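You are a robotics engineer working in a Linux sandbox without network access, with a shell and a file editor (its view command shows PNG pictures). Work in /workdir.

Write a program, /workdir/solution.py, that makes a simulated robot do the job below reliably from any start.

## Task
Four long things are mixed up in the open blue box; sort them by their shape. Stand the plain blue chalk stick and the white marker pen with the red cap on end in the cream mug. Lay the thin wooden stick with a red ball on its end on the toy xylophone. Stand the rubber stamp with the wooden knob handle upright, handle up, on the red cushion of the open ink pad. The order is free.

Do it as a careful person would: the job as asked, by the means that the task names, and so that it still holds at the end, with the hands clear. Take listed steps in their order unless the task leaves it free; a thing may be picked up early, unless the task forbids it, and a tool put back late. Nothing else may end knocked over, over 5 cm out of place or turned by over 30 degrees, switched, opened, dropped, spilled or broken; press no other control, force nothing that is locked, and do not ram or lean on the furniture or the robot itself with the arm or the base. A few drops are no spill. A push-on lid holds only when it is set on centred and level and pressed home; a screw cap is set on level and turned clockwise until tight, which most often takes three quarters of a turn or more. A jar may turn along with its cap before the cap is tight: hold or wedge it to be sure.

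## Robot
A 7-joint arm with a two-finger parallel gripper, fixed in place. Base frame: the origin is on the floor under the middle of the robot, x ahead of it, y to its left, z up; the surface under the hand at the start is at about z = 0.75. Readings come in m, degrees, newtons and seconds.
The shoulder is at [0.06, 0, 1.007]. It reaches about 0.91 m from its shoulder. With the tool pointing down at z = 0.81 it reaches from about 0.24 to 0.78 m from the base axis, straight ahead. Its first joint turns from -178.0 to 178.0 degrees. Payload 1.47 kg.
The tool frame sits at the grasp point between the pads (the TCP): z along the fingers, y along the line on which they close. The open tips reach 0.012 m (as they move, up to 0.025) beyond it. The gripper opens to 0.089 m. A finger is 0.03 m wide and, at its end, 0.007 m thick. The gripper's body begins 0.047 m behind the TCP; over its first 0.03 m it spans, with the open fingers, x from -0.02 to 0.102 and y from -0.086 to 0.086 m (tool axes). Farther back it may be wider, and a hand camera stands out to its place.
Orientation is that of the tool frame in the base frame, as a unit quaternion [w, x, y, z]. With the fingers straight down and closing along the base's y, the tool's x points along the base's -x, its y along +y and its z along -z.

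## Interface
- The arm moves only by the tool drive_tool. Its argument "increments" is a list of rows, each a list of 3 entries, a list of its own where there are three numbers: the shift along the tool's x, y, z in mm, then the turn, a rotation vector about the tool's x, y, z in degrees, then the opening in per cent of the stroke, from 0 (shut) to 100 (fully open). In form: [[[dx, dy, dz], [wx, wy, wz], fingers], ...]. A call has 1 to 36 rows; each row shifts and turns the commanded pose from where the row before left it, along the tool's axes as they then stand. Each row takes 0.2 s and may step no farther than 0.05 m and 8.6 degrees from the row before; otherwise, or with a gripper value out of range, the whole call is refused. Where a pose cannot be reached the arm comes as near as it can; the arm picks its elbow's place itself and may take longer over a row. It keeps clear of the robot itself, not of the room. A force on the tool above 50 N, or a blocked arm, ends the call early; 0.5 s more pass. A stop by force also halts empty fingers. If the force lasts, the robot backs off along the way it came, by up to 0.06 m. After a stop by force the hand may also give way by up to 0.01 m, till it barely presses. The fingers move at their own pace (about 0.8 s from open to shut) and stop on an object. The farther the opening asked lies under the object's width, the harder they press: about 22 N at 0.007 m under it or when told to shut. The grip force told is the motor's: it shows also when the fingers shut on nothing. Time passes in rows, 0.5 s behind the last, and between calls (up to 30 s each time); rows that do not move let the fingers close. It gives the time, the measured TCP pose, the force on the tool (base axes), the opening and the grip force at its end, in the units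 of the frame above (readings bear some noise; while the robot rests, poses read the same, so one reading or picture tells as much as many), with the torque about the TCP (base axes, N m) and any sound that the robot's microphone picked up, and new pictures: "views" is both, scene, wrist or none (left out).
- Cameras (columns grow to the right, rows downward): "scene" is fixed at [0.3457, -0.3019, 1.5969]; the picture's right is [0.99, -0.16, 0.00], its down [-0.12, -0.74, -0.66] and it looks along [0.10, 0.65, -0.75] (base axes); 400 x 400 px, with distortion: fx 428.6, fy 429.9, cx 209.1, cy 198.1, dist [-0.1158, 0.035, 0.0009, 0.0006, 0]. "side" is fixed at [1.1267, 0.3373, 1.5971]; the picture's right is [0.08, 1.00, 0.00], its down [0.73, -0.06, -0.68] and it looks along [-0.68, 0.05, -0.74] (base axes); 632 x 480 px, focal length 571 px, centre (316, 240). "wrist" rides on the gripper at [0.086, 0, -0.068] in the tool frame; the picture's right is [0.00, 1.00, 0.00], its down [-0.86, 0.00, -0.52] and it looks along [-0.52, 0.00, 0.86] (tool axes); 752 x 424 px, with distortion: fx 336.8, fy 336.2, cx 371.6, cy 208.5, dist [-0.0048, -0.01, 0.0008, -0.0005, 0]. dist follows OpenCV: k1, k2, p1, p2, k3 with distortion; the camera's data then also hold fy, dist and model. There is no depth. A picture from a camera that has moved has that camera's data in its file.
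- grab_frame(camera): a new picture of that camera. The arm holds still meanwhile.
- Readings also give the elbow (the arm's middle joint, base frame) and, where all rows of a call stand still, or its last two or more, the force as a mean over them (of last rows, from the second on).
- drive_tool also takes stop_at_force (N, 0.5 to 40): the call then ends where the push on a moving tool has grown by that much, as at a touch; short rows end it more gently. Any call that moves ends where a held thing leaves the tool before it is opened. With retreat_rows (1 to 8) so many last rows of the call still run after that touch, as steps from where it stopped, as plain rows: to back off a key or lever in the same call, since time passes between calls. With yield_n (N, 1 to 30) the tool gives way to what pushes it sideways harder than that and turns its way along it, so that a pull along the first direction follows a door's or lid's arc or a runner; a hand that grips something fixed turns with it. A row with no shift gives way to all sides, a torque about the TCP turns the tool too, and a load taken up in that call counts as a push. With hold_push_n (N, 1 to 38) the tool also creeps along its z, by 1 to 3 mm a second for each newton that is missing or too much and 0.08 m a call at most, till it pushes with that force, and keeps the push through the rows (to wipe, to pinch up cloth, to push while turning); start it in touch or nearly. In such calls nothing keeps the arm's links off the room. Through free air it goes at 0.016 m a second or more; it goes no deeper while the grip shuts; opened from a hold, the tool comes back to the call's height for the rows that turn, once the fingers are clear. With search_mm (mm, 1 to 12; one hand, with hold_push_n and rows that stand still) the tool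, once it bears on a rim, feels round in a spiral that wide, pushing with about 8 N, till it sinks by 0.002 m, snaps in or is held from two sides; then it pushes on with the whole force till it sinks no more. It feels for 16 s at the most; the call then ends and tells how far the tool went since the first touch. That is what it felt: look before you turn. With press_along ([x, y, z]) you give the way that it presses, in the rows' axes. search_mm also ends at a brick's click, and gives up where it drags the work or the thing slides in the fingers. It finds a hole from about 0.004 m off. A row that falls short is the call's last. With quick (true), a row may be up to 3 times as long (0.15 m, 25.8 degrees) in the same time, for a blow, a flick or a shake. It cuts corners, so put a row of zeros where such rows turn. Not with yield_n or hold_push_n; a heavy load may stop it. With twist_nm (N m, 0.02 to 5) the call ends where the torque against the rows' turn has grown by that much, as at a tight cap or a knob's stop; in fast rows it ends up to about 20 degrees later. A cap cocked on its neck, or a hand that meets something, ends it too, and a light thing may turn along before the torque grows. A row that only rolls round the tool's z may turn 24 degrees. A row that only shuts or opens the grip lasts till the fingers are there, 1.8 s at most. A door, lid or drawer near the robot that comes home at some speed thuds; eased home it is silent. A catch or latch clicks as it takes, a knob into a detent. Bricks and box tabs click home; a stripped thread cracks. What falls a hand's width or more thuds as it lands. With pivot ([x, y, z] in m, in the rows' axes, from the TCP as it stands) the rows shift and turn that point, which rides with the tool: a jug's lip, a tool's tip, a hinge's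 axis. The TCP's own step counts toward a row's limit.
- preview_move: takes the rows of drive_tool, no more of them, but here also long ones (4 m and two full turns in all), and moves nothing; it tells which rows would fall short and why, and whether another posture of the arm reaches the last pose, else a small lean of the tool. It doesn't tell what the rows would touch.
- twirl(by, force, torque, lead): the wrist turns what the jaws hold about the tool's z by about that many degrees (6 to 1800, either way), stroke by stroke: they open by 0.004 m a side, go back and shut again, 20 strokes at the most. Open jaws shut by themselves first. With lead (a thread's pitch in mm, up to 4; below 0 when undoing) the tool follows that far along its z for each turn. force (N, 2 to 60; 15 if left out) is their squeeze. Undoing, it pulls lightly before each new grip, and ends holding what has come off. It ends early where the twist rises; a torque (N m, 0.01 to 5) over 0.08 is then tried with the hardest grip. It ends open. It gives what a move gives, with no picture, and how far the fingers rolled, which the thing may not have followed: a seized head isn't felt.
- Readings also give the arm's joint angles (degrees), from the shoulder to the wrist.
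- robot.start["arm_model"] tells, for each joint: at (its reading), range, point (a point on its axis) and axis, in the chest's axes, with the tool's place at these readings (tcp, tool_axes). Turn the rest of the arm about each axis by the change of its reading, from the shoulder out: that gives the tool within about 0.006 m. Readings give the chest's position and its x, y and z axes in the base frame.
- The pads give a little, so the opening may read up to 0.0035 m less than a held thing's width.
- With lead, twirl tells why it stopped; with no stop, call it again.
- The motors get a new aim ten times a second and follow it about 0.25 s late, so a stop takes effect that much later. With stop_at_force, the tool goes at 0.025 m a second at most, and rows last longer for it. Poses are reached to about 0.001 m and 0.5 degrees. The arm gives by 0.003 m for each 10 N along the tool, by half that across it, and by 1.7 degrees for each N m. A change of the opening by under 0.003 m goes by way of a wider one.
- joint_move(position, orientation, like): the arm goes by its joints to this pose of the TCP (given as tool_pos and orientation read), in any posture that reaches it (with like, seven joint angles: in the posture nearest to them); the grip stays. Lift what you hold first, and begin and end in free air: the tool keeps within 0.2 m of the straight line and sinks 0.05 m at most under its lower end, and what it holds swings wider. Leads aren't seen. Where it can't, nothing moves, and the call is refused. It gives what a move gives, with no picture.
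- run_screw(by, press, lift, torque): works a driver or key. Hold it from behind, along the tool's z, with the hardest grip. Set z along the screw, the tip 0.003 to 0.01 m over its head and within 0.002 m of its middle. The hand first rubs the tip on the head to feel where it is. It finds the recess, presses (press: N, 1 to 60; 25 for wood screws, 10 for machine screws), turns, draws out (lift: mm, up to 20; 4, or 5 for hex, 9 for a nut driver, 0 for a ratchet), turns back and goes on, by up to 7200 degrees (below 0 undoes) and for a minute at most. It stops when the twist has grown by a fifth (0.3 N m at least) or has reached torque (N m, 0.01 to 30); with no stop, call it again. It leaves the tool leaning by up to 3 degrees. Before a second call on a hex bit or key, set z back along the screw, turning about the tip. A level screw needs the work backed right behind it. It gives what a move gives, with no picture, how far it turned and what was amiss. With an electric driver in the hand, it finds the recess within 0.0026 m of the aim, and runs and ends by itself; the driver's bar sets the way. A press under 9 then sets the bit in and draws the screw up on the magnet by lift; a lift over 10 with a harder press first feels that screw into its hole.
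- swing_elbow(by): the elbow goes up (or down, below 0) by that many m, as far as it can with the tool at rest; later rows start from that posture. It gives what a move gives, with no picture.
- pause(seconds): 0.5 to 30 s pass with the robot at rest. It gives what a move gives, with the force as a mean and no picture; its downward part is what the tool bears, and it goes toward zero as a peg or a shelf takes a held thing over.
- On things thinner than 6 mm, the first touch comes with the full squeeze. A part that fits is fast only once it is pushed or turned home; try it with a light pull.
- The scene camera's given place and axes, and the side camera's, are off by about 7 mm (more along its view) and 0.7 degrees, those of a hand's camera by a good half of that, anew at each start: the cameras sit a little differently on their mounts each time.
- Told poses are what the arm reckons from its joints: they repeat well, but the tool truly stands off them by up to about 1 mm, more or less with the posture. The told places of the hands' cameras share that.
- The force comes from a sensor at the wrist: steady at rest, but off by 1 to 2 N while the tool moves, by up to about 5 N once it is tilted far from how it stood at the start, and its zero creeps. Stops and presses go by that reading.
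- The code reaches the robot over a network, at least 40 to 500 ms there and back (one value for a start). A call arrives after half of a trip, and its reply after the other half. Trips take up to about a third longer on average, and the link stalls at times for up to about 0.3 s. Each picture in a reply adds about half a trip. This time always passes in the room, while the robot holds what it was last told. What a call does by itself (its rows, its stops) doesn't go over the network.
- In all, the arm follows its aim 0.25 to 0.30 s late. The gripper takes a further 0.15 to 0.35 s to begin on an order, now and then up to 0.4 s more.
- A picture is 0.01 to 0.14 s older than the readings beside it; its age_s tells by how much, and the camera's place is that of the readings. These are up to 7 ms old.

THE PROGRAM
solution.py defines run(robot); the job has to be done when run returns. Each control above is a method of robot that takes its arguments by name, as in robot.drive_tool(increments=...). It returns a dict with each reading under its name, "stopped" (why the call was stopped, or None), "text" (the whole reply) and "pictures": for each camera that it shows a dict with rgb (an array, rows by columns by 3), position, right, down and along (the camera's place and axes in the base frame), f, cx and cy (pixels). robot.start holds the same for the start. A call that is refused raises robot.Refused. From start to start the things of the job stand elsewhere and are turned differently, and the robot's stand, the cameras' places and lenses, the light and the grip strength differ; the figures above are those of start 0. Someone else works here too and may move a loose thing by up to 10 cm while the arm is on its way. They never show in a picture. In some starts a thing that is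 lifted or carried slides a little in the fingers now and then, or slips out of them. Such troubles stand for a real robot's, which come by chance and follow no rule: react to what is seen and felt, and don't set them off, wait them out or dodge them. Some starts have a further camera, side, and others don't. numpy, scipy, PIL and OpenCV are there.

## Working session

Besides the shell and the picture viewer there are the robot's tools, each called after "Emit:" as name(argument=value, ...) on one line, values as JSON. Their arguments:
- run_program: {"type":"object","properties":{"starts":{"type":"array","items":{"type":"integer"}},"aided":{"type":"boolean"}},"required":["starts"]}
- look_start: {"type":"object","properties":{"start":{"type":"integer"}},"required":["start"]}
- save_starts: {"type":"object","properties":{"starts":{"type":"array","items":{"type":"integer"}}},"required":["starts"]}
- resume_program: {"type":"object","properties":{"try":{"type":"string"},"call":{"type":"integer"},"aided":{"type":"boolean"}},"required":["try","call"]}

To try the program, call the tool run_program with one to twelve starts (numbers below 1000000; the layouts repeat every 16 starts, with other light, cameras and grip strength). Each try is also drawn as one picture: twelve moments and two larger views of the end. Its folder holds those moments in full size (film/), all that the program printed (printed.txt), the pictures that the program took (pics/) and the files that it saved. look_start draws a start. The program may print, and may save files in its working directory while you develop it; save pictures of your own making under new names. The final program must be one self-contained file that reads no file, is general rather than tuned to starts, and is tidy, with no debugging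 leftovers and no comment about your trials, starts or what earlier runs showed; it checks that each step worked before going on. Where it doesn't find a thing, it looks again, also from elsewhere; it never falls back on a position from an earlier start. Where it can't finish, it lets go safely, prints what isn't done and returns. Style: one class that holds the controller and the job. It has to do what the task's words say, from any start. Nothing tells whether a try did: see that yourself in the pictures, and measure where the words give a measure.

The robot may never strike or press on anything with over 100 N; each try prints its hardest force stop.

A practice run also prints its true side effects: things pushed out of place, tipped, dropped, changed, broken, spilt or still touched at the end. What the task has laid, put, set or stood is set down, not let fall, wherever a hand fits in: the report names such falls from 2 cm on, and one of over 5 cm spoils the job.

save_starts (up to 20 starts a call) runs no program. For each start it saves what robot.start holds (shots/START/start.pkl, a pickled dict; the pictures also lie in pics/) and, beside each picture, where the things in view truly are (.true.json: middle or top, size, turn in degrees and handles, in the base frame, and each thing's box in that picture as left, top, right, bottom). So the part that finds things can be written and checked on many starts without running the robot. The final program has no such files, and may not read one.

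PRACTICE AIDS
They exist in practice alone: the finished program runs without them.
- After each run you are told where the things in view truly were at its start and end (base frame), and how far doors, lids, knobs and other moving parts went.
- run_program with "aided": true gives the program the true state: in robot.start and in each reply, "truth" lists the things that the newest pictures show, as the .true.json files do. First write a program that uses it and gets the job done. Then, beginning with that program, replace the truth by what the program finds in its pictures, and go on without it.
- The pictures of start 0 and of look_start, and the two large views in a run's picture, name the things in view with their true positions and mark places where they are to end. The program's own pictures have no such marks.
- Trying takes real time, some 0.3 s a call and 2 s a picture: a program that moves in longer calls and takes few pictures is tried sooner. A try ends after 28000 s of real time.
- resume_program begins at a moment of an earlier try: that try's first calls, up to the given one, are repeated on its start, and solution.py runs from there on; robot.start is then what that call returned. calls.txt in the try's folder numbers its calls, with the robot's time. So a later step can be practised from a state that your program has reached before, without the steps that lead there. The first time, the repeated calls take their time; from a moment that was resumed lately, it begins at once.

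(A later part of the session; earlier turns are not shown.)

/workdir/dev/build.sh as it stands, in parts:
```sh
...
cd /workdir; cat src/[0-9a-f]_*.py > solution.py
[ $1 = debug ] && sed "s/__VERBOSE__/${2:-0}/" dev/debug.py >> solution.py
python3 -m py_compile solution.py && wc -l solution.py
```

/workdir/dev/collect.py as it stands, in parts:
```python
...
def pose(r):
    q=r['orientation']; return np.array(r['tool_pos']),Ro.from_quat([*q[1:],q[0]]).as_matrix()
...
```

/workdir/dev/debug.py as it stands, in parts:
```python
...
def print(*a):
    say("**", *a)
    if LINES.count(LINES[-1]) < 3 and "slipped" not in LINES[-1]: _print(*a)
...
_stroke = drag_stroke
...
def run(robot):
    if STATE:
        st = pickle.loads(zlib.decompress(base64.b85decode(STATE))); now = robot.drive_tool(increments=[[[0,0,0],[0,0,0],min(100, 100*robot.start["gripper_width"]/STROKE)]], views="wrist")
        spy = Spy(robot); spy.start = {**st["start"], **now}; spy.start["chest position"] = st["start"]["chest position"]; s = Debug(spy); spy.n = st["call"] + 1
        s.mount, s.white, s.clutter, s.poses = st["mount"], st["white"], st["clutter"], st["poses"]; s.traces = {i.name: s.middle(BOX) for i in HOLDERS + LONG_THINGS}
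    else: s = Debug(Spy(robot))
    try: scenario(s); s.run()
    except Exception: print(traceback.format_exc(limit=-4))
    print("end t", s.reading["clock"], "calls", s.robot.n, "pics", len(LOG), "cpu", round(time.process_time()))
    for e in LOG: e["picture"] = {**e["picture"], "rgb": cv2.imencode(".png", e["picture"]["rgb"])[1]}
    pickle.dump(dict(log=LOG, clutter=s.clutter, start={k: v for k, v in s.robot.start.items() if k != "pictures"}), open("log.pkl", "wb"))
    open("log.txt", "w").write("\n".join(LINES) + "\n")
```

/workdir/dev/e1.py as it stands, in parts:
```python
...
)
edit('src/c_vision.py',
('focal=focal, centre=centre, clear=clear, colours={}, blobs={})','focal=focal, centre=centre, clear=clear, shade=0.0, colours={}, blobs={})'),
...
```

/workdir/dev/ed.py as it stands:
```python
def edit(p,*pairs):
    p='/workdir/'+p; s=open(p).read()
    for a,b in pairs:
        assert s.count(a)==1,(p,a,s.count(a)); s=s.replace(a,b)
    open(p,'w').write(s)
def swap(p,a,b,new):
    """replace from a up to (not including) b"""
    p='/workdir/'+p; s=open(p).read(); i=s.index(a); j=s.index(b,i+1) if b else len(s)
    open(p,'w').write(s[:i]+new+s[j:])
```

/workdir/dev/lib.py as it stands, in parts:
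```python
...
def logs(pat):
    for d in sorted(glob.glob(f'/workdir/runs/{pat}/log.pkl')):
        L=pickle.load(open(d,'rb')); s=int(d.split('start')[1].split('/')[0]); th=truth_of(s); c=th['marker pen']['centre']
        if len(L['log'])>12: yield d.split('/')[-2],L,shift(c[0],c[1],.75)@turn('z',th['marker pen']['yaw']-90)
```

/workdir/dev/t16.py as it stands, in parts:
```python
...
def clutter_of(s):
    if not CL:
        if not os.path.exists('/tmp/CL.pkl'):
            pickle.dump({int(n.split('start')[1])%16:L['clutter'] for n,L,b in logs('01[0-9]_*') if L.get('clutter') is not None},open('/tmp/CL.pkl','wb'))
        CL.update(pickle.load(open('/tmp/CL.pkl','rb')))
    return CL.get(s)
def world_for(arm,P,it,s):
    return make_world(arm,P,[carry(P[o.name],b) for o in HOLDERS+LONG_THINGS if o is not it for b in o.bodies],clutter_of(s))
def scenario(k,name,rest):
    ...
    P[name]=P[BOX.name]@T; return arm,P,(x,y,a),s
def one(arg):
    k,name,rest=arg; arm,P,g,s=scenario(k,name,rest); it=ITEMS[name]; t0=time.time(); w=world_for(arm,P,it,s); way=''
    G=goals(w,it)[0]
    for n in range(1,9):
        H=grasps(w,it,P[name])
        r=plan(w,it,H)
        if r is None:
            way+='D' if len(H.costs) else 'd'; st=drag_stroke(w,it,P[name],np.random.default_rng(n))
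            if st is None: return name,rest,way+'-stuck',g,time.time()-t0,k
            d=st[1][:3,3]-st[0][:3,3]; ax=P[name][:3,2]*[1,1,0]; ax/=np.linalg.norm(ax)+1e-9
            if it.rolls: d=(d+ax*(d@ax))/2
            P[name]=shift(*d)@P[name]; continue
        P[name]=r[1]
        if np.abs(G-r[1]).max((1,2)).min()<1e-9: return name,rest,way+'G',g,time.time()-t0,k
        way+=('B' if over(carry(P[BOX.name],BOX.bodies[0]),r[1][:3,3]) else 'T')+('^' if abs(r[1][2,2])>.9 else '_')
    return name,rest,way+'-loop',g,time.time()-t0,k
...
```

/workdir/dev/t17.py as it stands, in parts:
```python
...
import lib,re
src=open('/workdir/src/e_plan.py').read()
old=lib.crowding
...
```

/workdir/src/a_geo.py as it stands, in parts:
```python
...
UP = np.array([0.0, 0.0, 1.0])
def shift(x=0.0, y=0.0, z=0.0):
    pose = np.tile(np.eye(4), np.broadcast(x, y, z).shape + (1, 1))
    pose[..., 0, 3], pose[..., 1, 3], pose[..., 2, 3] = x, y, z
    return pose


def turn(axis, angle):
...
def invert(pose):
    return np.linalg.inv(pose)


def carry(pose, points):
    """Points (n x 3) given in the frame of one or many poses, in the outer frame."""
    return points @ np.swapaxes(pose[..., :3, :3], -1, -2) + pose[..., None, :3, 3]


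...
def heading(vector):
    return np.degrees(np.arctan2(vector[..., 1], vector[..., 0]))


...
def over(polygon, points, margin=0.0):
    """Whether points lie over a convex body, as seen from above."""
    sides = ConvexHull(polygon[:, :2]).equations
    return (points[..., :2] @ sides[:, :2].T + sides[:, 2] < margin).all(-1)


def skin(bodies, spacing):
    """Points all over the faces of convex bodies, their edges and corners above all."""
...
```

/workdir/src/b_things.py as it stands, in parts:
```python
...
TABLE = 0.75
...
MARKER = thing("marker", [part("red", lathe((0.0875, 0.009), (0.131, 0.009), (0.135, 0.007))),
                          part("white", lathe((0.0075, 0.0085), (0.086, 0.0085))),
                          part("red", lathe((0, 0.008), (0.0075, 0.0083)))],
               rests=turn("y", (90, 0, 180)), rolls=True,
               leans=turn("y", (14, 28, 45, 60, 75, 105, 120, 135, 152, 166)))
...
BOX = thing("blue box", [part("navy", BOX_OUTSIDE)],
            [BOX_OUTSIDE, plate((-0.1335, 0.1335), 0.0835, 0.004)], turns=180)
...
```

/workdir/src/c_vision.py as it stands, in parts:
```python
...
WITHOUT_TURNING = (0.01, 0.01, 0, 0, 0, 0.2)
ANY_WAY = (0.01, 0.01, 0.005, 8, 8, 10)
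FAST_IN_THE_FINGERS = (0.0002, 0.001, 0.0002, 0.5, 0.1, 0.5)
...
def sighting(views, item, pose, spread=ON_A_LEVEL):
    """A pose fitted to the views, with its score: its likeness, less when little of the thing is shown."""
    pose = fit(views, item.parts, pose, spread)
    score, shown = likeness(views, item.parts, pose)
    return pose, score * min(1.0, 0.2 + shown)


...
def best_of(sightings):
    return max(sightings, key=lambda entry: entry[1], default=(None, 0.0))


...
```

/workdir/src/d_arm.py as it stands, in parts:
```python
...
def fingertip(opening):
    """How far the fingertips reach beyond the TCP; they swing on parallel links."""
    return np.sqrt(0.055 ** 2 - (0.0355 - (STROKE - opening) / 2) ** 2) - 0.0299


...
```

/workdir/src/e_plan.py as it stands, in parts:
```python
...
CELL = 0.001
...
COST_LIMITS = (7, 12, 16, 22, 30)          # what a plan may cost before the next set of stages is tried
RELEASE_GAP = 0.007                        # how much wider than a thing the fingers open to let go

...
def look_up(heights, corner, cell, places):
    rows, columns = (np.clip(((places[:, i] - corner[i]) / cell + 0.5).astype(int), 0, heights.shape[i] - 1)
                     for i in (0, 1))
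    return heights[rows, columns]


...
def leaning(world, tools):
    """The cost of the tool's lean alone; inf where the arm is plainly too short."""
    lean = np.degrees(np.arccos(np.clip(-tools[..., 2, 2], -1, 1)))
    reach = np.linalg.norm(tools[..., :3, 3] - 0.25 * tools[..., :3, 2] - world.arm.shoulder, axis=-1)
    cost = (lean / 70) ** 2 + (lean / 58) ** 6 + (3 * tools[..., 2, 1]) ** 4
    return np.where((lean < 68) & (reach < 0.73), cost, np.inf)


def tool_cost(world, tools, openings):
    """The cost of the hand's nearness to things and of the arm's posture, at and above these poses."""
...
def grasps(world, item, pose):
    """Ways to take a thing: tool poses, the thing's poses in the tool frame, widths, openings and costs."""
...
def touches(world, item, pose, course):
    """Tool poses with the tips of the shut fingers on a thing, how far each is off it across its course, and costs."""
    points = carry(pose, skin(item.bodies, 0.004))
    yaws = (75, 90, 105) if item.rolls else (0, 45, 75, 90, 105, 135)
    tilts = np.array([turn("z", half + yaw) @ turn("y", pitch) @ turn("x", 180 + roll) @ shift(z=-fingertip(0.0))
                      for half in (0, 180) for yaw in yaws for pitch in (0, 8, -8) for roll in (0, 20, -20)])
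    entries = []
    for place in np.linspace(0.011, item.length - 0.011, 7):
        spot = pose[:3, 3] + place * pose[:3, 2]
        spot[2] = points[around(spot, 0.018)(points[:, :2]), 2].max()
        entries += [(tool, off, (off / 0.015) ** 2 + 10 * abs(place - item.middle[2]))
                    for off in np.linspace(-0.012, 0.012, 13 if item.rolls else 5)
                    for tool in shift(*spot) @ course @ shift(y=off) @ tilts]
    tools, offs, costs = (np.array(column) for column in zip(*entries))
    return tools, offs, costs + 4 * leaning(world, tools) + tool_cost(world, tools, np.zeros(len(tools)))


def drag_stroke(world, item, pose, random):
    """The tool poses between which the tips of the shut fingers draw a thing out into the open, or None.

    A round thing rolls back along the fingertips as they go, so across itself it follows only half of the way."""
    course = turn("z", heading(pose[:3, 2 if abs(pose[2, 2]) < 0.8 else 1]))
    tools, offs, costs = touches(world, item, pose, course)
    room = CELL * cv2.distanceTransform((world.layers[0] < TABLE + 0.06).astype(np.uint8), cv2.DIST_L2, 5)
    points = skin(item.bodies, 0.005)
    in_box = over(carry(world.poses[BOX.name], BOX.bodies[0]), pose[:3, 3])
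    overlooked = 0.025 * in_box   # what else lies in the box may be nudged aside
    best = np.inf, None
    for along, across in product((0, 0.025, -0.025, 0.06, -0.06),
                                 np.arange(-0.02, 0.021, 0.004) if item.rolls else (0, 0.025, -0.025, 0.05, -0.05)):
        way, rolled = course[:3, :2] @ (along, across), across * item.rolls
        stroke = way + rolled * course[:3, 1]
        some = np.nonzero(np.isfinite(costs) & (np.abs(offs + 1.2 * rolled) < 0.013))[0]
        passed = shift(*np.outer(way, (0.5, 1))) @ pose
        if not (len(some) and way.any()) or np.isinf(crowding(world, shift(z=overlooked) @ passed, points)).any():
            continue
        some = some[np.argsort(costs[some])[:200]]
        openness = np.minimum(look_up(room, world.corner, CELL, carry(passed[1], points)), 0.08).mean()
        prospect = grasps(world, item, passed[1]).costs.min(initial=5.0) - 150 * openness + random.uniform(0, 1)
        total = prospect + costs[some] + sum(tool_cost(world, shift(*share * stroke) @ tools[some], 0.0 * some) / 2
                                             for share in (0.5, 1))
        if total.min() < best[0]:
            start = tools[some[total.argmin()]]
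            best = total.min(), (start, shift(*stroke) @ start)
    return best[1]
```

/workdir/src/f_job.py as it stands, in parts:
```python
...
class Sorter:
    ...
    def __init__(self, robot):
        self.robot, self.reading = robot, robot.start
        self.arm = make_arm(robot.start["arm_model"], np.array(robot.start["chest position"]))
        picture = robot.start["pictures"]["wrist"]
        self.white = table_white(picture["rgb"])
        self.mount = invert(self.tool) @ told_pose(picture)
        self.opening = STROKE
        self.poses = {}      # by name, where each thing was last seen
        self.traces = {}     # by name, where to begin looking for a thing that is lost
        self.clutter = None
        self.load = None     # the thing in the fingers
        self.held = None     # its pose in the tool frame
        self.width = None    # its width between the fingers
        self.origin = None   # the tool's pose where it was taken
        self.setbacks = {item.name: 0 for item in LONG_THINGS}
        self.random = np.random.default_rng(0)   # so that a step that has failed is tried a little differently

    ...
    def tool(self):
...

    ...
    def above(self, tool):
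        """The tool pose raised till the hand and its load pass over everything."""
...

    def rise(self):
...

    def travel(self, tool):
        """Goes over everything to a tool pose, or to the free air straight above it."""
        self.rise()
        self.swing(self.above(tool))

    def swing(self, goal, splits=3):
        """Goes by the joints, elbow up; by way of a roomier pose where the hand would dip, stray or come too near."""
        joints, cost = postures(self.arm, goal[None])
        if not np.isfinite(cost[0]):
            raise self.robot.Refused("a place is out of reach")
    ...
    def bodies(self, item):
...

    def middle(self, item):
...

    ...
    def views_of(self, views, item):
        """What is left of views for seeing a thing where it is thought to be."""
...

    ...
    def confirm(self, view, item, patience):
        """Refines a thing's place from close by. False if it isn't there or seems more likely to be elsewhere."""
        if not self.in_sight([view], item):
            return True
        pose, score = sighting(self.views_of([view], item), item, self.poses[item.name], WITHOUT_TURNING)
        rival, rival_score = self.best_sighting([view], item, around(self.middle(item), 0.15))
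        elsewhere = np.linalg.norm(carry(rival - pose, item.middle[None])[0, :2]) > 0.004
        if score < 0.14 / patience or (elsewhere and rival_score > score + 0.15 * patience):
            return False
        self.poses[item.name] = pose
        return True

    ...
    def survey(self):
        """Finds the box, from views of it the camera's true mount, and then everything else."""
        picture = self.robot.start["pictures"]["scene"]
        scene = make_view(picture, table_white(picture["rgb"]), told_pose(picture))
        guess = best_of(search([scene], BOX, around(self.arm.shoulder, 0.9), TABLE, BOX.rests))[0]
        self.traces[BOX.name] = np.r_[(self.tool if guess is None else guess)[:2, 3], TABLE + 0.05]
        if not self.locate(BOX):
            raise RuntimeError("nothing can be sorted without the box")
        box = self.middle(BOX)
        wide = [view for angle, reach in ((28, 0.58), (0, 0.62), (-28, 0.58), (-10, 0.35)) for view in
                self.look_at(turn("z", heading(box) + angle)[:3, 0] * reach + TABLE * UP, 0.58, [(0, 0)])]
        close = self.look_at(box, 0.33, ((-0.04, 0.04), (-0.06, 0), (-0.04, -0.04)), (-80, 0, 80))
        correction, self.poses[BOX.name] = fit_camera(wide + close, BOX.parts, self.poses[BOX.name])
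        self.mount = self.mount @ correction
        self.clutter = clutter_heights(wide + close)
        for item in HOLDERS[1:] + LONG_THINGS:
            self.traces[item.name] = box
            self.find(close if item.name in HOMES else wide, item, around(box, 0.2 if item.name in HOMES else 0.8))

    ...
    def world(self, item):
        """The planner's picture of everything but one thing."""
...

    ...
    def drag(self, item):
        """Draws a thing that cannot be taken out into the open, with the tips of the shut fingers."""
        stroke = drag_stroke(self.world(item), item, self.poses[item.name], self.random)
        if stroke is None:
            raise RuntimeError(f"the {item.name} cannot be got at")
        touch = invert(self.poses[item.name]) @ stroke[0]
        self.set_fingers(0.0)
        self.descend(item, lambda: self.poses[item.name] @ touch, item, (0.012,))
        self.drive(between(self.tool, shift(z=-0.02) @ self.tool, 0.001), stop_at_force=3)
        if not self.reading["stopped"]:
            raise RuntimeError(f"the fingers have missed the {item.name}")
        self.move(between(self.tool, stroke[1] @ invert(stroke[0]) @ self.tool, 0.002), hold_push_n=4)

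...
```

View /workdir/dev/v.png

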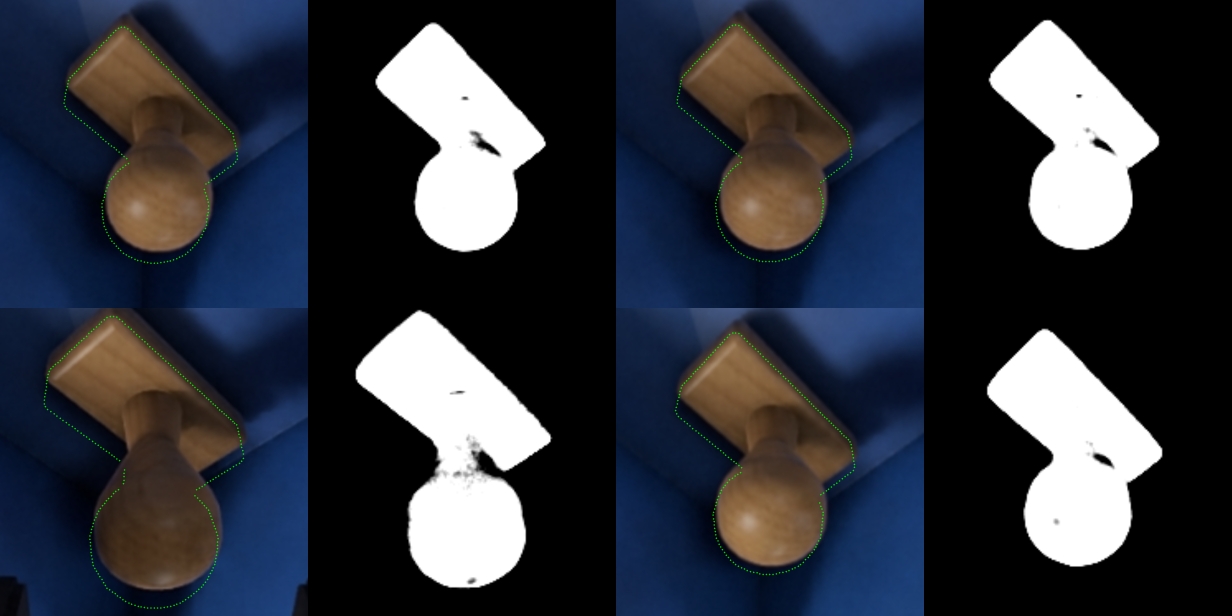

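```bash
cd /workdir/dev; python3 - <<'E'
from ed import *
edit('src/c_vision.py',('ANY_WAY = (','NOT_AT_ALL = (0, 0, 0, 0, 0, 0)\nANY_WAY = ('))
edit('src/f_job.py',
('''        pose, score = sighting(self.views_of([view], item), item, self.poses[item.name], WITHOUT_TURNING)
''','''        pose, score = best_of([sighting(self.views_of([view], item), item, self.poses[item.name], spread)
                               for spread in (WITHOUT_TURNING, NOT_AT_ALL)])
'''),
('''        self.rise()
        self.swing(self.above(tool))
''','''        self.rise()
        try:
            self.swing(self.above(tool))
        except self.robot.Refused:   # the way may be open to the unfolded arm
            self.swing(self.above(turn("z", heading(tool[:3, 3])) @ shift(0.48, 0, TABLE + 0.3) @ turn("x", 180)))
            self.swing(self.above(tool))
'''),
('''        self.clutter = None
''','''        self.clutter = None
        self.box_at_first = None
'''),
('''        self.mount = self.mount @ correction
''','''        self.mount, self.box_at_first = self.mount @ correction, self.middle(BOX)
'''),
('''        stroke = drag_stroke(self.world(item), item, self.poses[item.name], self.random)
''','''        stroke = drag_stroke(self.world(item), item, self.poses[item.name],
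                             self.middle(BOX) - self.box_at_first, self.random)
'''))
swap('src/e_plan.py','def drag_stroke(','        some = np.nonzero(np.isfinite(costs) & (np.abs(offs','''def drag_stroke(world, item, pose, box_shift, random):
    """The tool poses between which the tips of the shut fingers draw a thing out into the open, or None.

    A round thing is rolled, and follows the fingers only half of their way. A thing that is slid
    may take the box along, so no stroke may add up with box_shift to more than the box may be moved."""
    course = turn("z", heading(pose[:3, 2 if abs(pose[2, 2]) < 0.8 else 1]))
    tools, offs, costs = touches(world, item, pose, course)
    room = CELL * cv2.distanceTransform((world.layers[0] < TABLE + 0.06).astype(np.uint8), cv2.DIST_L2, 5)
    points = skin(item.bodies, 0.005)
    in_box = over(carry(world.poses[BOX.name], BOX.bodies[0]), pose[:3, 3])
    overlooked = 0.025 * in_box   # what else lies in the box may be nudged aside
    slides = (0, 0.015, -0.015, 0.03, -0.03)
    best = np.inf, None
    for along, across in product((0,) if item.rolls and in_box else slides,
                                 np.arange(-0.02, 0.021, 0.004) if item.rolls else slides):
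        way, rolled = course[:3, :2] @ (along, across), across * item.rolls
        if in_box and not item.rolls and np.linalg.norm(box_shift + way) > BOX_LEEWAY:
            continue
        stroke = way + rolled * course[:3, 1]
''')
edit('src/e_plan.py',('RELEASE_GAP = 0.007 ','BOX_LEEWAY = 0.04                          # how far the box may be moved\nRELEASE_GAP = 0.007 '),
('if not (len(some) and way.any()) or','if not len(some) or np.allclose(way, 0) or'))
edit('dev/debug.py',('def drag_stroke(world, item, pose, random):\n    r = _stroke(world, item, pose, random)','def drag_stroke(world, item, pose, *a):\n    r = _stroke(world, item, pose, *a)'),
('s.traces = {i.name','s.box_at_first = s.middle(BOX); s.traces = {i.name'))
edit('dev/t16.py',('P[name],np.random.default_rng(n))','P[name],np.zeros(3),np.random.default_rng(n))'),('range(1,9)','range(1,13)'),
("logs('01[0-9]_*')","logs('02[01]_*')"))
E
rm -f /tmp/CL.pkl /tmp/p16.txt; sed -n '/^def drag_stroke/,$p' ../src/e_plan.py | tail -18; export OMP_NUM_THREADS=1; timeout 570 python3 t16.py 70 marker:0
```

```text
                                 np.arange(-0.02, 0.021, 0.004) if item.rolls else slides):
        way, rolled = course[:3, :2] @ (along, across), across * item.rolls
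        if in_box and not item.rolls and np.linalg.norm(box_shift + way) > BOX_LEEWAY:
            continue
        stroke = way + rolled * course[:3, 1]
        some = np.nonzero(np.isfinite(costs) & (np.abs(offs + 1.2 * rolled) < 0.013))[0]
        passed = shift(*np.outer(way, (0.5, 1))) @ pose
        if not len(some) or np.allclose(way, 0) or np.isinf(crowding(world, shift(z=overlooked) @ passed, points)).any():
            continue
        some = some[np.argsort(costs[some])[:200]]
        openness = np.minimum(look_up(room, world.corner, CELL, carry(passed[1], points)), 0.08).mean()
        prospect = grasps(world, item, passed[1]).costs.min(initial=5.0) - 150 * openness + random.uniform(0, 1)
        total = prospect + costs[some] + sum(tool_cost(world, shift(*share * stroke) @ tools[some], 0.0 * some) / 2
                                             for share in (0.5, 1))
        if total.min() < best[0]:
            start = tools[some[total.argmin()]]
            best = total.min(), (start, shift(*stroke) @ start)
    return best[1]
[0, 1, 2, 3, 4, 5, 6, 7, 8, 9, 10, 11, 12, 13, 14, 15]
marker 0 {'B_G': 43, 'G': 12, 'd-stuck': 1, 'dB_G': 5, 'dG': 2, 'ddB_G': 1, 'ddG': 2, 'ddddB_G': 1, 'ddddG': 1, 'dddddddddddd-loop': 2} t 1.5 max 13.6
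```

```bash
cd /workdir/dev; grep -E "stuck|loop|dddd" /tmp/p16.txt; cat > t14.py <<'E'
from t16 import *
for k in map(int,sys.argv[1:]):
    arm,P,g,s=scenario(k,'marker',0); it=MARKER; w=world_for(arm,P,it,s); print('case',k,'layout',s)
    for n in range(1,7):
        H=grasps(w,it,P['marker']); loc=invert(P[BOX.name])@P['marker']; print(' ',(1e3*carry(loc,np.outer((0,.135),UP))[:,:2]).round().tolist(),len(H.costs),H.costs.min(initial=99).round(1))
        st=drag_stroke(w,it,P['marker'],np.zeros(3),np.random.default_rng(n))
        if st is None: break
        P['marker']=shift(*(st[1]-st[0])[:3,3]/2)@P['marker']
E
python3 t14.py $(grep -E "stuck|loop" /tmp/p16.txt | awk '{print $1}')
```

```text
4 ('marker', 0, 'ddddB_G') [  0.011   0.064 171.775] 5
29 ('marker', 0, 'dddddddddddd-loop') [-0.061 -0.059  7.463] 14
51 ('marker', 0, 'd-stuck') [  0.115   0.013 264.87 ] 0
43 ('marker', 0, 'dddddddddddd-loop') [ 0.088  0.014 80.894] 11
67 ('marker', 0, 'ddddG') [ -0.022  -0.06  185.035] 6
case 29 layout 13
  [[-128.0, -68.0], [6.0, -51.0]] 0 99.0
  [[-129.0, -60.0], [5.0, -43.0]] 0 99.0
  [[-130.0, -56.0], [4.0, -39.0]] 0 99.0
  [[-130.0, -52.0], [4.0, -35.0]] 0 99.0
  [[-131.0, -48.0], [3.0, -31.0]] 0 99.0
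  [[-131.0, -44.0], [3.0, -27.0]] 0 99.0
case 51 layout 3
  [[121.0, 80.0], [109.0, -54.0]] 0 99.0
case 43 layout 11
  [[78.0, -53.0], [99.0, 81.0]] 0 99.0
  [[81.0, -53.0], [103.0, 80.0]] 0 99.0
  [[89.0, -55.0], [111.0, 79.0]] 0 99.0
  [[81.0, -53.0], [103.0, 80.0]] 0 99.0
  [[89.0, -55.0], [111.0, 79.0]] 0 99.0
  [[81.0, -53.0], [103.0, 80.0]] 0 99.0
```

```bash
cd /workdir/dev; python3 - <<'E'
from ed import *
swap('src/e_plan.py','def drag_stroke(',None,'''def drag_stroke(world, item, pose, box_shift, random):
    """The tool poses between which the tips of the shut fingers draw a thing out into the open, or None.

    A round thing is rolled, and follows the fingers only half of their way. Where an end runs into
    something, the thing is touched far from there, so that it turns. Unless it rolls freely it may
    take the box along, which has already moved by box_shift."""
    course = turn("z", heading(pose[:3, 2 if abs(pose[2, 2]) < 0.8 else 1]))
    tools, offs, costs = touches(world, item, pose, course)
    room = CELL * cv2.distanceTransform((world.layers[0] < TABLE + 0.06).astype(np.uint8), cv2.DIST_L2, 5)
    core = carry(pose, skin(item.bodies, 0.005) * (0.7, 0.7, 1))
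    in_box = over(carry(world.poses[BOX.name], BOX.bodies[0]), pose[:3, 3])
    overlooked = 0.025 * in_box   # what else lies in the box may be nudged aside
    slides = (0, 0.015, -0.015, 0.03, -0.03)
    best = np.inf, None
    for along, across in product((0,) if item.rolls and in_box else slides,
                                 np.arange(-20, 21, 4) / 1000 if item.rolls else slides):
        way, rolled = course[:3, :2] @ (along, across), across * item.rolls
        stroke = way + rolled * course[:3, 1]
        passed = np.r_[core + way / 2, core + way]
        stuck = passed[look_up(world.layers[0], world.corner, CELL, passed) > passed[:, 2] + overlooked]
        lever = np.linalg.norm((tools[:, None, :3, 3] + way - stuck[::5])[..., :2], axis=2).min(1, initial=1.0)
        some = np.nonzero((np.abs(offs + 1.2 * rolled) < 0.013) & (lever > 0.08))[0]
        shoves = in_box and (len(stuck) or not item.rolls) and np.linalg.norm(box_shift + stroke) > BOX_LEEWAY
        if shoves or not way.any() or not len(some):
            continue
        some = some[np.argsort(costs[some])[:200]]
        openness = np.minimum(look_up(room, world.corner, CELL, core + way), 0.08).mean()
        prospect = grasps(world, item, shift(*way) @ pose).costs.min(initial=5.0) - 150 * openness
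        total = prospect + random.uniform(0, 1) + costs[some] + sum(
            tool_cost(world, shift(*share * stroke) @ tools[some], 0.0 * some) / 2 for share in (0.5, 1))
        if total.min() < best[0]:
            start = tools[some[total.argmin()]]
            best = total.min(), (start, shift(*stroke) @ start)
    return best[1]
''')
edit('src/e_plan.py',('''    return tools, offs, costs + 4 * leaning(world, tools) + tool_cost(world, tools, np.zeros(len(tools)))
''','''    costs += 4 * leaning(world, tools) + tool_cost(world, tools, np.zeros(len(tools)))
    some = np.isfinite(costs)
    return tools[some], offs[some], costs[some]
'''),('BOX_LEEWAY = 0.04 ','BOX_LEEWAY = 0.045'))
edit('dev/t16.py',("            P[name]=shift(*d)@P[name]; continue","            P[name]=physics(P,it,st[0],d); continue"),
("def one(arg):",'''def physics(P,it,T,d):
    B=invert(P[BOX.name]); p=P[it.name]; tip=carry(T,fingertip(0)*UP[None])[0]; inside=over(carry(P[BOX.name],BOX.bodies[0]),p[:3,3])
    def out(p): return (np.abs(carry(B@p,it.points)[:,:2])>[.1336,.0836]).any(1)&inside
    for k in range(20):
        q=shift(*d/20)@p; o=out(q)
        if o.any():
            c=carry(p,it.points)[o].mean(0); r=(tip-c)*[1,1,0]
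            if np.linalg.norm(r)<.07: break
            q=shift(*c)@turn('z',np.degrees(np.cross(r,d/20)[2]/(r@r)))@shift(*-c)@p
            for _ in range(3):
                if out(q).any(): q=shift(*r/np.linalg.norm(r)*.0002)@q
            if out(q).any(): break
        p=q; tip=tip+d/20
    return p
def one(arg):'''))
E
rm -f /tmp/p16.txt; export OMP_NUM_THREADS=1; timeout 570 python3 t16.py 260 marker:0; grep -E "stuck|loop|dddddd" /tmp/p16.txt
```

```text
[0, 1, 2, 3, 4, 5, 6, 7, 8, 9, 10, 11, 12, 13, 14, 15]
marker 0 {'B_G': 162, 'G': 42, 'T_G': 1, 'dB_G': 17, 'dG': 13, 'ddB_G': 13, 'ddG': 2, 'dddB_G': 1, 'dddG': 2, 'ddddB_G': 2, 'ddddG': 1, 'dddddB_G': 1, 'ddddddB_G': 2, 'ddddddG': 1} t 1.8 max 11.4
51 ('marker', 0, 'ddddddB_G') [  0.115   0.013 264.87 ] 9
163 ('marker', 0, 'ddddddG') [ -0.034  -0.067 182.716] 11
190 ('marker', 0, 'ddddddB_G') [  0.008  -0.067 356.53 ] 11
```

```bash
cd /workdir && ls && ls dev src && wc -l src/*.py && cat dev/build.sh
```

```text
__pycache__
dev
pics
runs
shots
solution.py
src
start0
dev:
a1.py
a2.py
a3.py
a4.py
a5.py
build.sh
collect.py
debug.py
e1.py
ed.py
ev.sh
ev2.sh
fake.py
lib.py
m_scene.png
m_w0.png
m_w1.png
montage.py
old
resume.py
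sc_roll.py
sc_wall.py
show.py
sv.py
t1.py
t10.py
t11.py
t12.py
t13.py
t14.py
t15.py
t16.py
t17.py
t18.py
t2.py
t3.py
t4.py
t5.py
t6.py
t7.py
t8.py
t9.py
v.png
v1.png
var.py
z.py

src:
0_doc.py
a_geo.py
b_things.py
c_vision.py
d_arm.py
e_plan.py
f_job.py
    8 src/0_doc.py
  115 src/a_geo.py
  119 src/b_things.py
  364 src/c_vision.py
  122 src/d_arm.py
  279 src/e_plan.py
  512 src/f_job.py
 1519 total
#!/bin/bash
# build.sh final | debug [mischief seed]
cd /workdir; cat src/[0-9a-f]_*.py > solution.py
[ $1 = debug ] && sed "s/__VERBOSE__/${2:-0}/" dev/debug.py >> solution.py
python3 -m py_compile solution.py && wc -l solution.py
```

```bash
cd /workdir && cat src/0_doc.py src/a_geo.py src/b_things.py
```

```text
"""Sorts four long things out of a blue box: chalk and marker into the mug, the mallet onto
the xylophone, the stamp onto the ink pad.

Each thing has a simple shape model, which is fitted to the pictures of the hand's camera.
A planner picks a hold that serves both to take a thing and to set it down; where there is
none, the thing is laid down and taken anew, or first drawn out into the open. Every step is
checked by sight or touch, and the job ends once a whole round finds all four in their places.
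"""
from contextlib import contextmanager, suppress
from functools import lru_cache
from itertools import product
from types import SimpleNamespace

import cv2
import numpy as np
from scipy.spatial import ConvexHull
from scipy.spatial.transform import Rotation

# ---------------------------------------------------------------- geometry
# Lengths are in metres, angles in degrees, poses are 4 x 4 matrices.

UP = np.array([0.0, 0.0, 1.0])


def shift(x=0.0, y=0.0, z=0.0):
    pose = np.tile(np.eye(4), np.broadcast(x, y, z).shape + (1, 1))
    pose[..., 0, 3], pose[..., 1, 3], pose[..., 2, 3] = x, y, z
    return pose


def turn(axis, angle):
    angle = np.radians(angle)
    i, j = {"x": (1, 2), "y": (2, 0), "z": (0, 1)}[axis]
    pose = np.tile(np.eye(4), np.shape(angle) + (1, 1))
    pose[..., i, i] = pose[..., j, j] = np.cos(angle)
    pose[..., j, i], pose[..., i, j] = np.sin(angle), -np.sin(angle)
    return pose


def twist(step):
    """The pose of a shift step[:3] with a rotation vector step[3:] (radians)."""
    pose = shift(*step[:3])
    pose[:3, :3] = Rotation.from_rotvec(step[3:]).as_matrix()
    return pose


def invert(pose):
    return np.linalg.inv(pose)


def carry(pose, points):
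    """Points (n x 3) given in the frame of one or many poses, in the outer frame."""
    return points @ np.swapaxes(pose[..., :3, :3], -1, -2) + pose[..., None, :3, 3]


def turning(start, end):
    """The rotation vector (radians, in the first pose's axes) from one pose to another."""
    return Rotation.from_matrix(np.swapaxes(start[..., :3, :3], -1, -2) @ end[..., :3, :3]).as_rotvec()


def apart(start, end):
    """The distance and the angle between poses."""
    return (np.linalg.norm(end[..., :3, 3] - start[..., :3, 3], axis=-1),
            np.degrees(np.linalg.norm(turning(start, end), axis=-1)))


def heading(vector):
    return np.degrees(np.arctan2(vector[..., 1], vector[..., 0]))


def wrap(angle):
    return (angle + 180.0) % 360.0 - 180.0


def cuboid(x, y, z):
    """The corners of a block, given its range along each axis."""
    return np.array([[a, b, c] for a in x for b in y for c in z], float)


def lathe(*rings, sides=24):
    """Points of a round body about z, given as (height, radius) rings."""
    angle = np.linspace(0, 2 * np.pi, sides, endpoint=False)
    return np.concatenate([np.c_[r * np.cos(angle), r * np.sin(angle), np.full(sides, z)]
                           for z, r in rings])


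def ball(z, radius, height=None):
    angle = np.linspace(0, np.pi, 11)
    return lathe(*zip(z + (height or radius) * np.cos(angle), radius * np.sin(angle)), sides=20)


def rounded(x, y, corner, *heights):
    """Points of an upright prism of half sides x and y with rounded edges."""
    ring = lathe((0, corner), sides=16) @ turn("z", 11.25)[:3, :3]
    ring[:, :2] += np.sign(ring[:, :2]) * [x - corner, y - corner]
    return np.concatenate([ring + z * UP for z in heights])


def pebble(half, radius):
    """Points of a block standing on z = 0, with all its edges rounded."""
    points = ball(0, radius)
    return points + np.sign(points.round(9)) * (np.array(half) - radius) + half[2] * UP


def over(polygon, points, margin=0.0):
    """Whether points lie over a convex body, as seen from above."""
    sides = ConvexHull(polygon[:, :2]).equations
    return (points[..., :2] @ sides[:, :2].T + sides[:, 2] < margin).all(-1)


def skin(bodies, spacing):
    """Points all over the faces of convex bodies, their edges and corners above all."""
    kept = []
    for body in bodies:
        points = []
        for triangle in body[ConvexHull(body).simplices]:
            steps = int(2 * np.ptp(triangle, axis=0).max() / spacing) + 1
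            i, j = np.tril_indices(steps + 1)
            points.append(np.c_[steps - i, i - j, j] @ triangle / steps)
        points = np.concatenate(points)
        points = points[np.argsort(-np.abs((points - body.mean(0)) / np.ptp(body, axis=0)).sum(1))]
        kept.append(points[np.unique(np.round(points / spacing), axis=0, return_index=True)[1]])
    return np.concatenate(kept)


# ------------------------------------------------------------------ things

TABLE = 0.75
BAR_COLOURS = ("orange", "amber", "yellow", "lime", "green", "cyan", "azure", "violet")

# Each colour: hue (middle, tolerance), saturation range, brightness range (the table is 1).
COLOURS = {
    "navy": ((220, 22), (0.42, 2), (0.08, 2)),
    "chalk": ((202, 21), (0.1, 0.5), (0.6, 2)),
    "shaded chalk": ((204, 22), (0.1, 0.62), (0.12, 2)),
    "red": ((0, 16), (0.42, 2), (0.12, 2)),
    "white": (None, (-1, 0.24), (0.4, 2)),
    "bare": (None, (-1, 0.13), (0.4, 2)),
    "beech": ((35, 18), (0.15, 0.45), (0.25, 2)),
    "oak": ((29, 14), (0.25, 0.72), (0.1, 2)),
    "cream": ((43, 16), (0.06, 0.6), (0.1, 2)),
    "hollow": ((42, 14), (0.13, 0.6), (0.06, 0.85)),
    "black": (None, (-1, 0.55), (-1, 0.4)),
    "orange": ((26, 8), (0.3, 2), (0.65, 2)),
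    "amber": ((35, 8), (0.3, 2), (0.65, 2)),
    "yellow": ((51, 10), (0.3, 2), (0.65, 2)),
    "lime": ((76, 16), (0.13, 2), (0.65, 2)),
    "green": ((150, 25), (0.15, 2), (0.65, 2)),
    "cyan": ((198, 10), (0.18, 0.55), (0.65, 2)),
    "azure": ((213, 10), (0.2, 0.6), (0.65, 2)),
    "violet": ((230, 10), (0.15, 0.5), (0.65, 2)),
}


def part(colour, points, solid=True, normal=None):
    """A convex piece of one colour. Solid ones hide each other; one with a normal is a face."""
    blend = np.random.default_rng(0).dirichlet(np.full(len(points), 1.5 / len(points)), 200)
    inside = 0.85 * blend @ points + 0.15 * points.mean(0)
    probes = [inside[0]]
    while len(probes) < 12:
        apart = np.linalg.norm(inside[:, None] - probes, axis=2).min(1)
        probes.append(inside[apart.argmax()])
    return SimpleNamespace(colour=colour, points=points, solid=solid, normal=normal, probes=np.array(probes),
                           width=np.median(np.ptp(points, axis=0)))


def faces(colour, points):
    """The six faces of a block with rounded edges."""
    return [part(colour, points[points @ normal > (points @ normal).max() - 0.0018], normal=normal)
            for normal in np.r_[np.eye(3), -np.eye(3)]]


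def lit(parts, pose, shade):
    """The parts in the light: no faces that don't look up, and nothing wholly below the level shade."""
    return [piece for piece in parts if (piece.normal is None or pose[2, :3] @ piece.normal > 0.6)
            and (piece.points @ pose[2, :3]).max() + pose[2, 3] > shade]


def resting(points, pose):
    """A pose raised or lowered till the lowest of its points is at z = 0."""
    return shift(z=-carry(pose, points)[:, 2].min()) @ pose


def thing(name, parts, bodies=None, rests=(np.eye(4),), leans=(), turns=360, rolls=False):
    """A rigid thing: the parts that are seen, the easiest to spot first, the bodies that take up
    room, and the ways in which it may rest or lean. It looks the same after turns degrees."""
    bodies = bodies or [piece.points for piece in parts]
    points = np.concatenate(bodies)
    return SimpleNamespace(name=name, parts=parts, bodies=bodies, points=points, turns=turns, rolls=rolls,
                           length=points[:, 2].max(), middle=(points.min(0) + points.max(0)) / 2,
                           rests=[resting(points, rest) for rest in rests],
                           leans=[resting(points, lean) for lean in leans])


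def plate(x, y, *heights):
    return cuboid(x, (-y, y), heights)


# The four long things have their z along their length and their foot at z = 0.
CHALK_BODY = pebble((0.0098, 0.0152, 0.048), 0.004)
CHALK = thing("chalk", faces("chalk", CHALK_BODY) + [part("shaded chalk", CHALK_BODY, solid=False)], [CHALK_BODY],
              rests=(np.eye(4), turn("y", 90), turn("y", 90) @ turn("z", 90)), turns=180,
              leans=[turn(axis, angle) for axis in "xy" for angle in (25, -25, 50, -50, 72, -72)])
MARKER = thing("marker", [part("red", lathe((0.0875, 0.009), (0.131, 0.009), (0.135, 0.007))),
                          part("white", lathe((0.0075, 0.0085), (0.086, 0.0085))),
                          part("red", lathe((0, 0.008), (0.0075, 0.0083)))],
               rests=turn("y", (90, 0, 180)), rolls=True,
               leans=turn("y", (14, 28, 45, 60, 75, 105, 120, 135, 152, 166)))
MALLET = thing("mallet", [part("red", ball(0.1605, 0.0105)),
                          part("beech", lathe((0, 0.004), (0.151, 0.004), sides=12))],
               rests=turn("y", (87.7,)), rolls=True, leans=turn("y", (25, 45, 60, 75, 105, 120, 135, 155)))
STAMP_PARTS = [part("oak", ball(0.062, 0.016)),
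               part("oak", rounded(0.03, 0.0148, 0.003, 0.006, 0.02)),
               part("oak", lathe((0.021, 0.007), (0.05, 0.008), sides=12))]
STAMP = thing("stamp", STAMP_PARTS,
              [rounded(0.029, 0.014, 0.002, 0, 0.006)] + [piece.points for piece in STAMP_PARTS],
              rests=(np.eye(4), turn("y", 90) @ turn("z", 90), turn("y", 108)),
              leans=[turn(axis, angle) for axis in "xy" for angle in (20, 45, 70, 120)])

# The four holders stand on the table. Each has two bodies: its outside, and the surface it offers.
BOX_OUTSIDE = plate((-0.1365, 0.1365), 0.0865, 0, 0.097)
BOX = thing("blue box", [part("navy", BOX_OUTSIDE)],
            [BOX_OUTSIDE, plate((-0.1335, 0.1335), 0.0835, 0.004)], turns=180)
MUG_OUTSIDE = lathe((0, 0.034), (0.01, 0.0395), (0.095, 0.0395), sides=36)
MUG = thing("mug", [part("hollow", lathe((0.095, 0.036), sides=36), solid=False), part("cream", MUG_OUTSIDE)],
            [MUG_OUTSIDE, lathe((0.007, 0.036), sides=36)], turns=1)
PAD = thing("ink pad", [part("red", plate((-0.05, 0.05), 0.031, 0.014), solid=False)]
            + [part("black", cuboid((-0.055, 0.055), (side * 0.0315, side * 0.036), (0.015,)), solid=False)
               for side in (1, -1)],
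            [plate((-0.055, 0.055), 0.036, 0, 0.016), plate((-0.048, 0.048), 0.029, 0.014)], turns=180)
XYLOPHONE = thing("xylophone", [
    part(BAR_COLOURS[i], plate(0.02155 * i + np.array([-0.0906, -0.0734]), 0.039 - 0.0007 * i, 0.04), solid=False)
    for i in (4, 0, 1, 2, 3, 5, 6, 7)], [plate((-0.097, 0.097), 0.04, 0, 0.04), plate((-0.091, 0.078), 0.036, 0.04)])

HOLDERS = (BOX, MUG, PAD, XYLOPHONE)
LONG_THINGS = (CHALK, STAMP, MALLET, MARKER)
HOMES = {"chalk": MUG, "stamp": PAD, "mallet": XYLOPHONE, "marker": MUG}


def surface_height(holder):
    """How high a holder's surface lies above the table."""
    return holder.bodies[1][0, 2]
```

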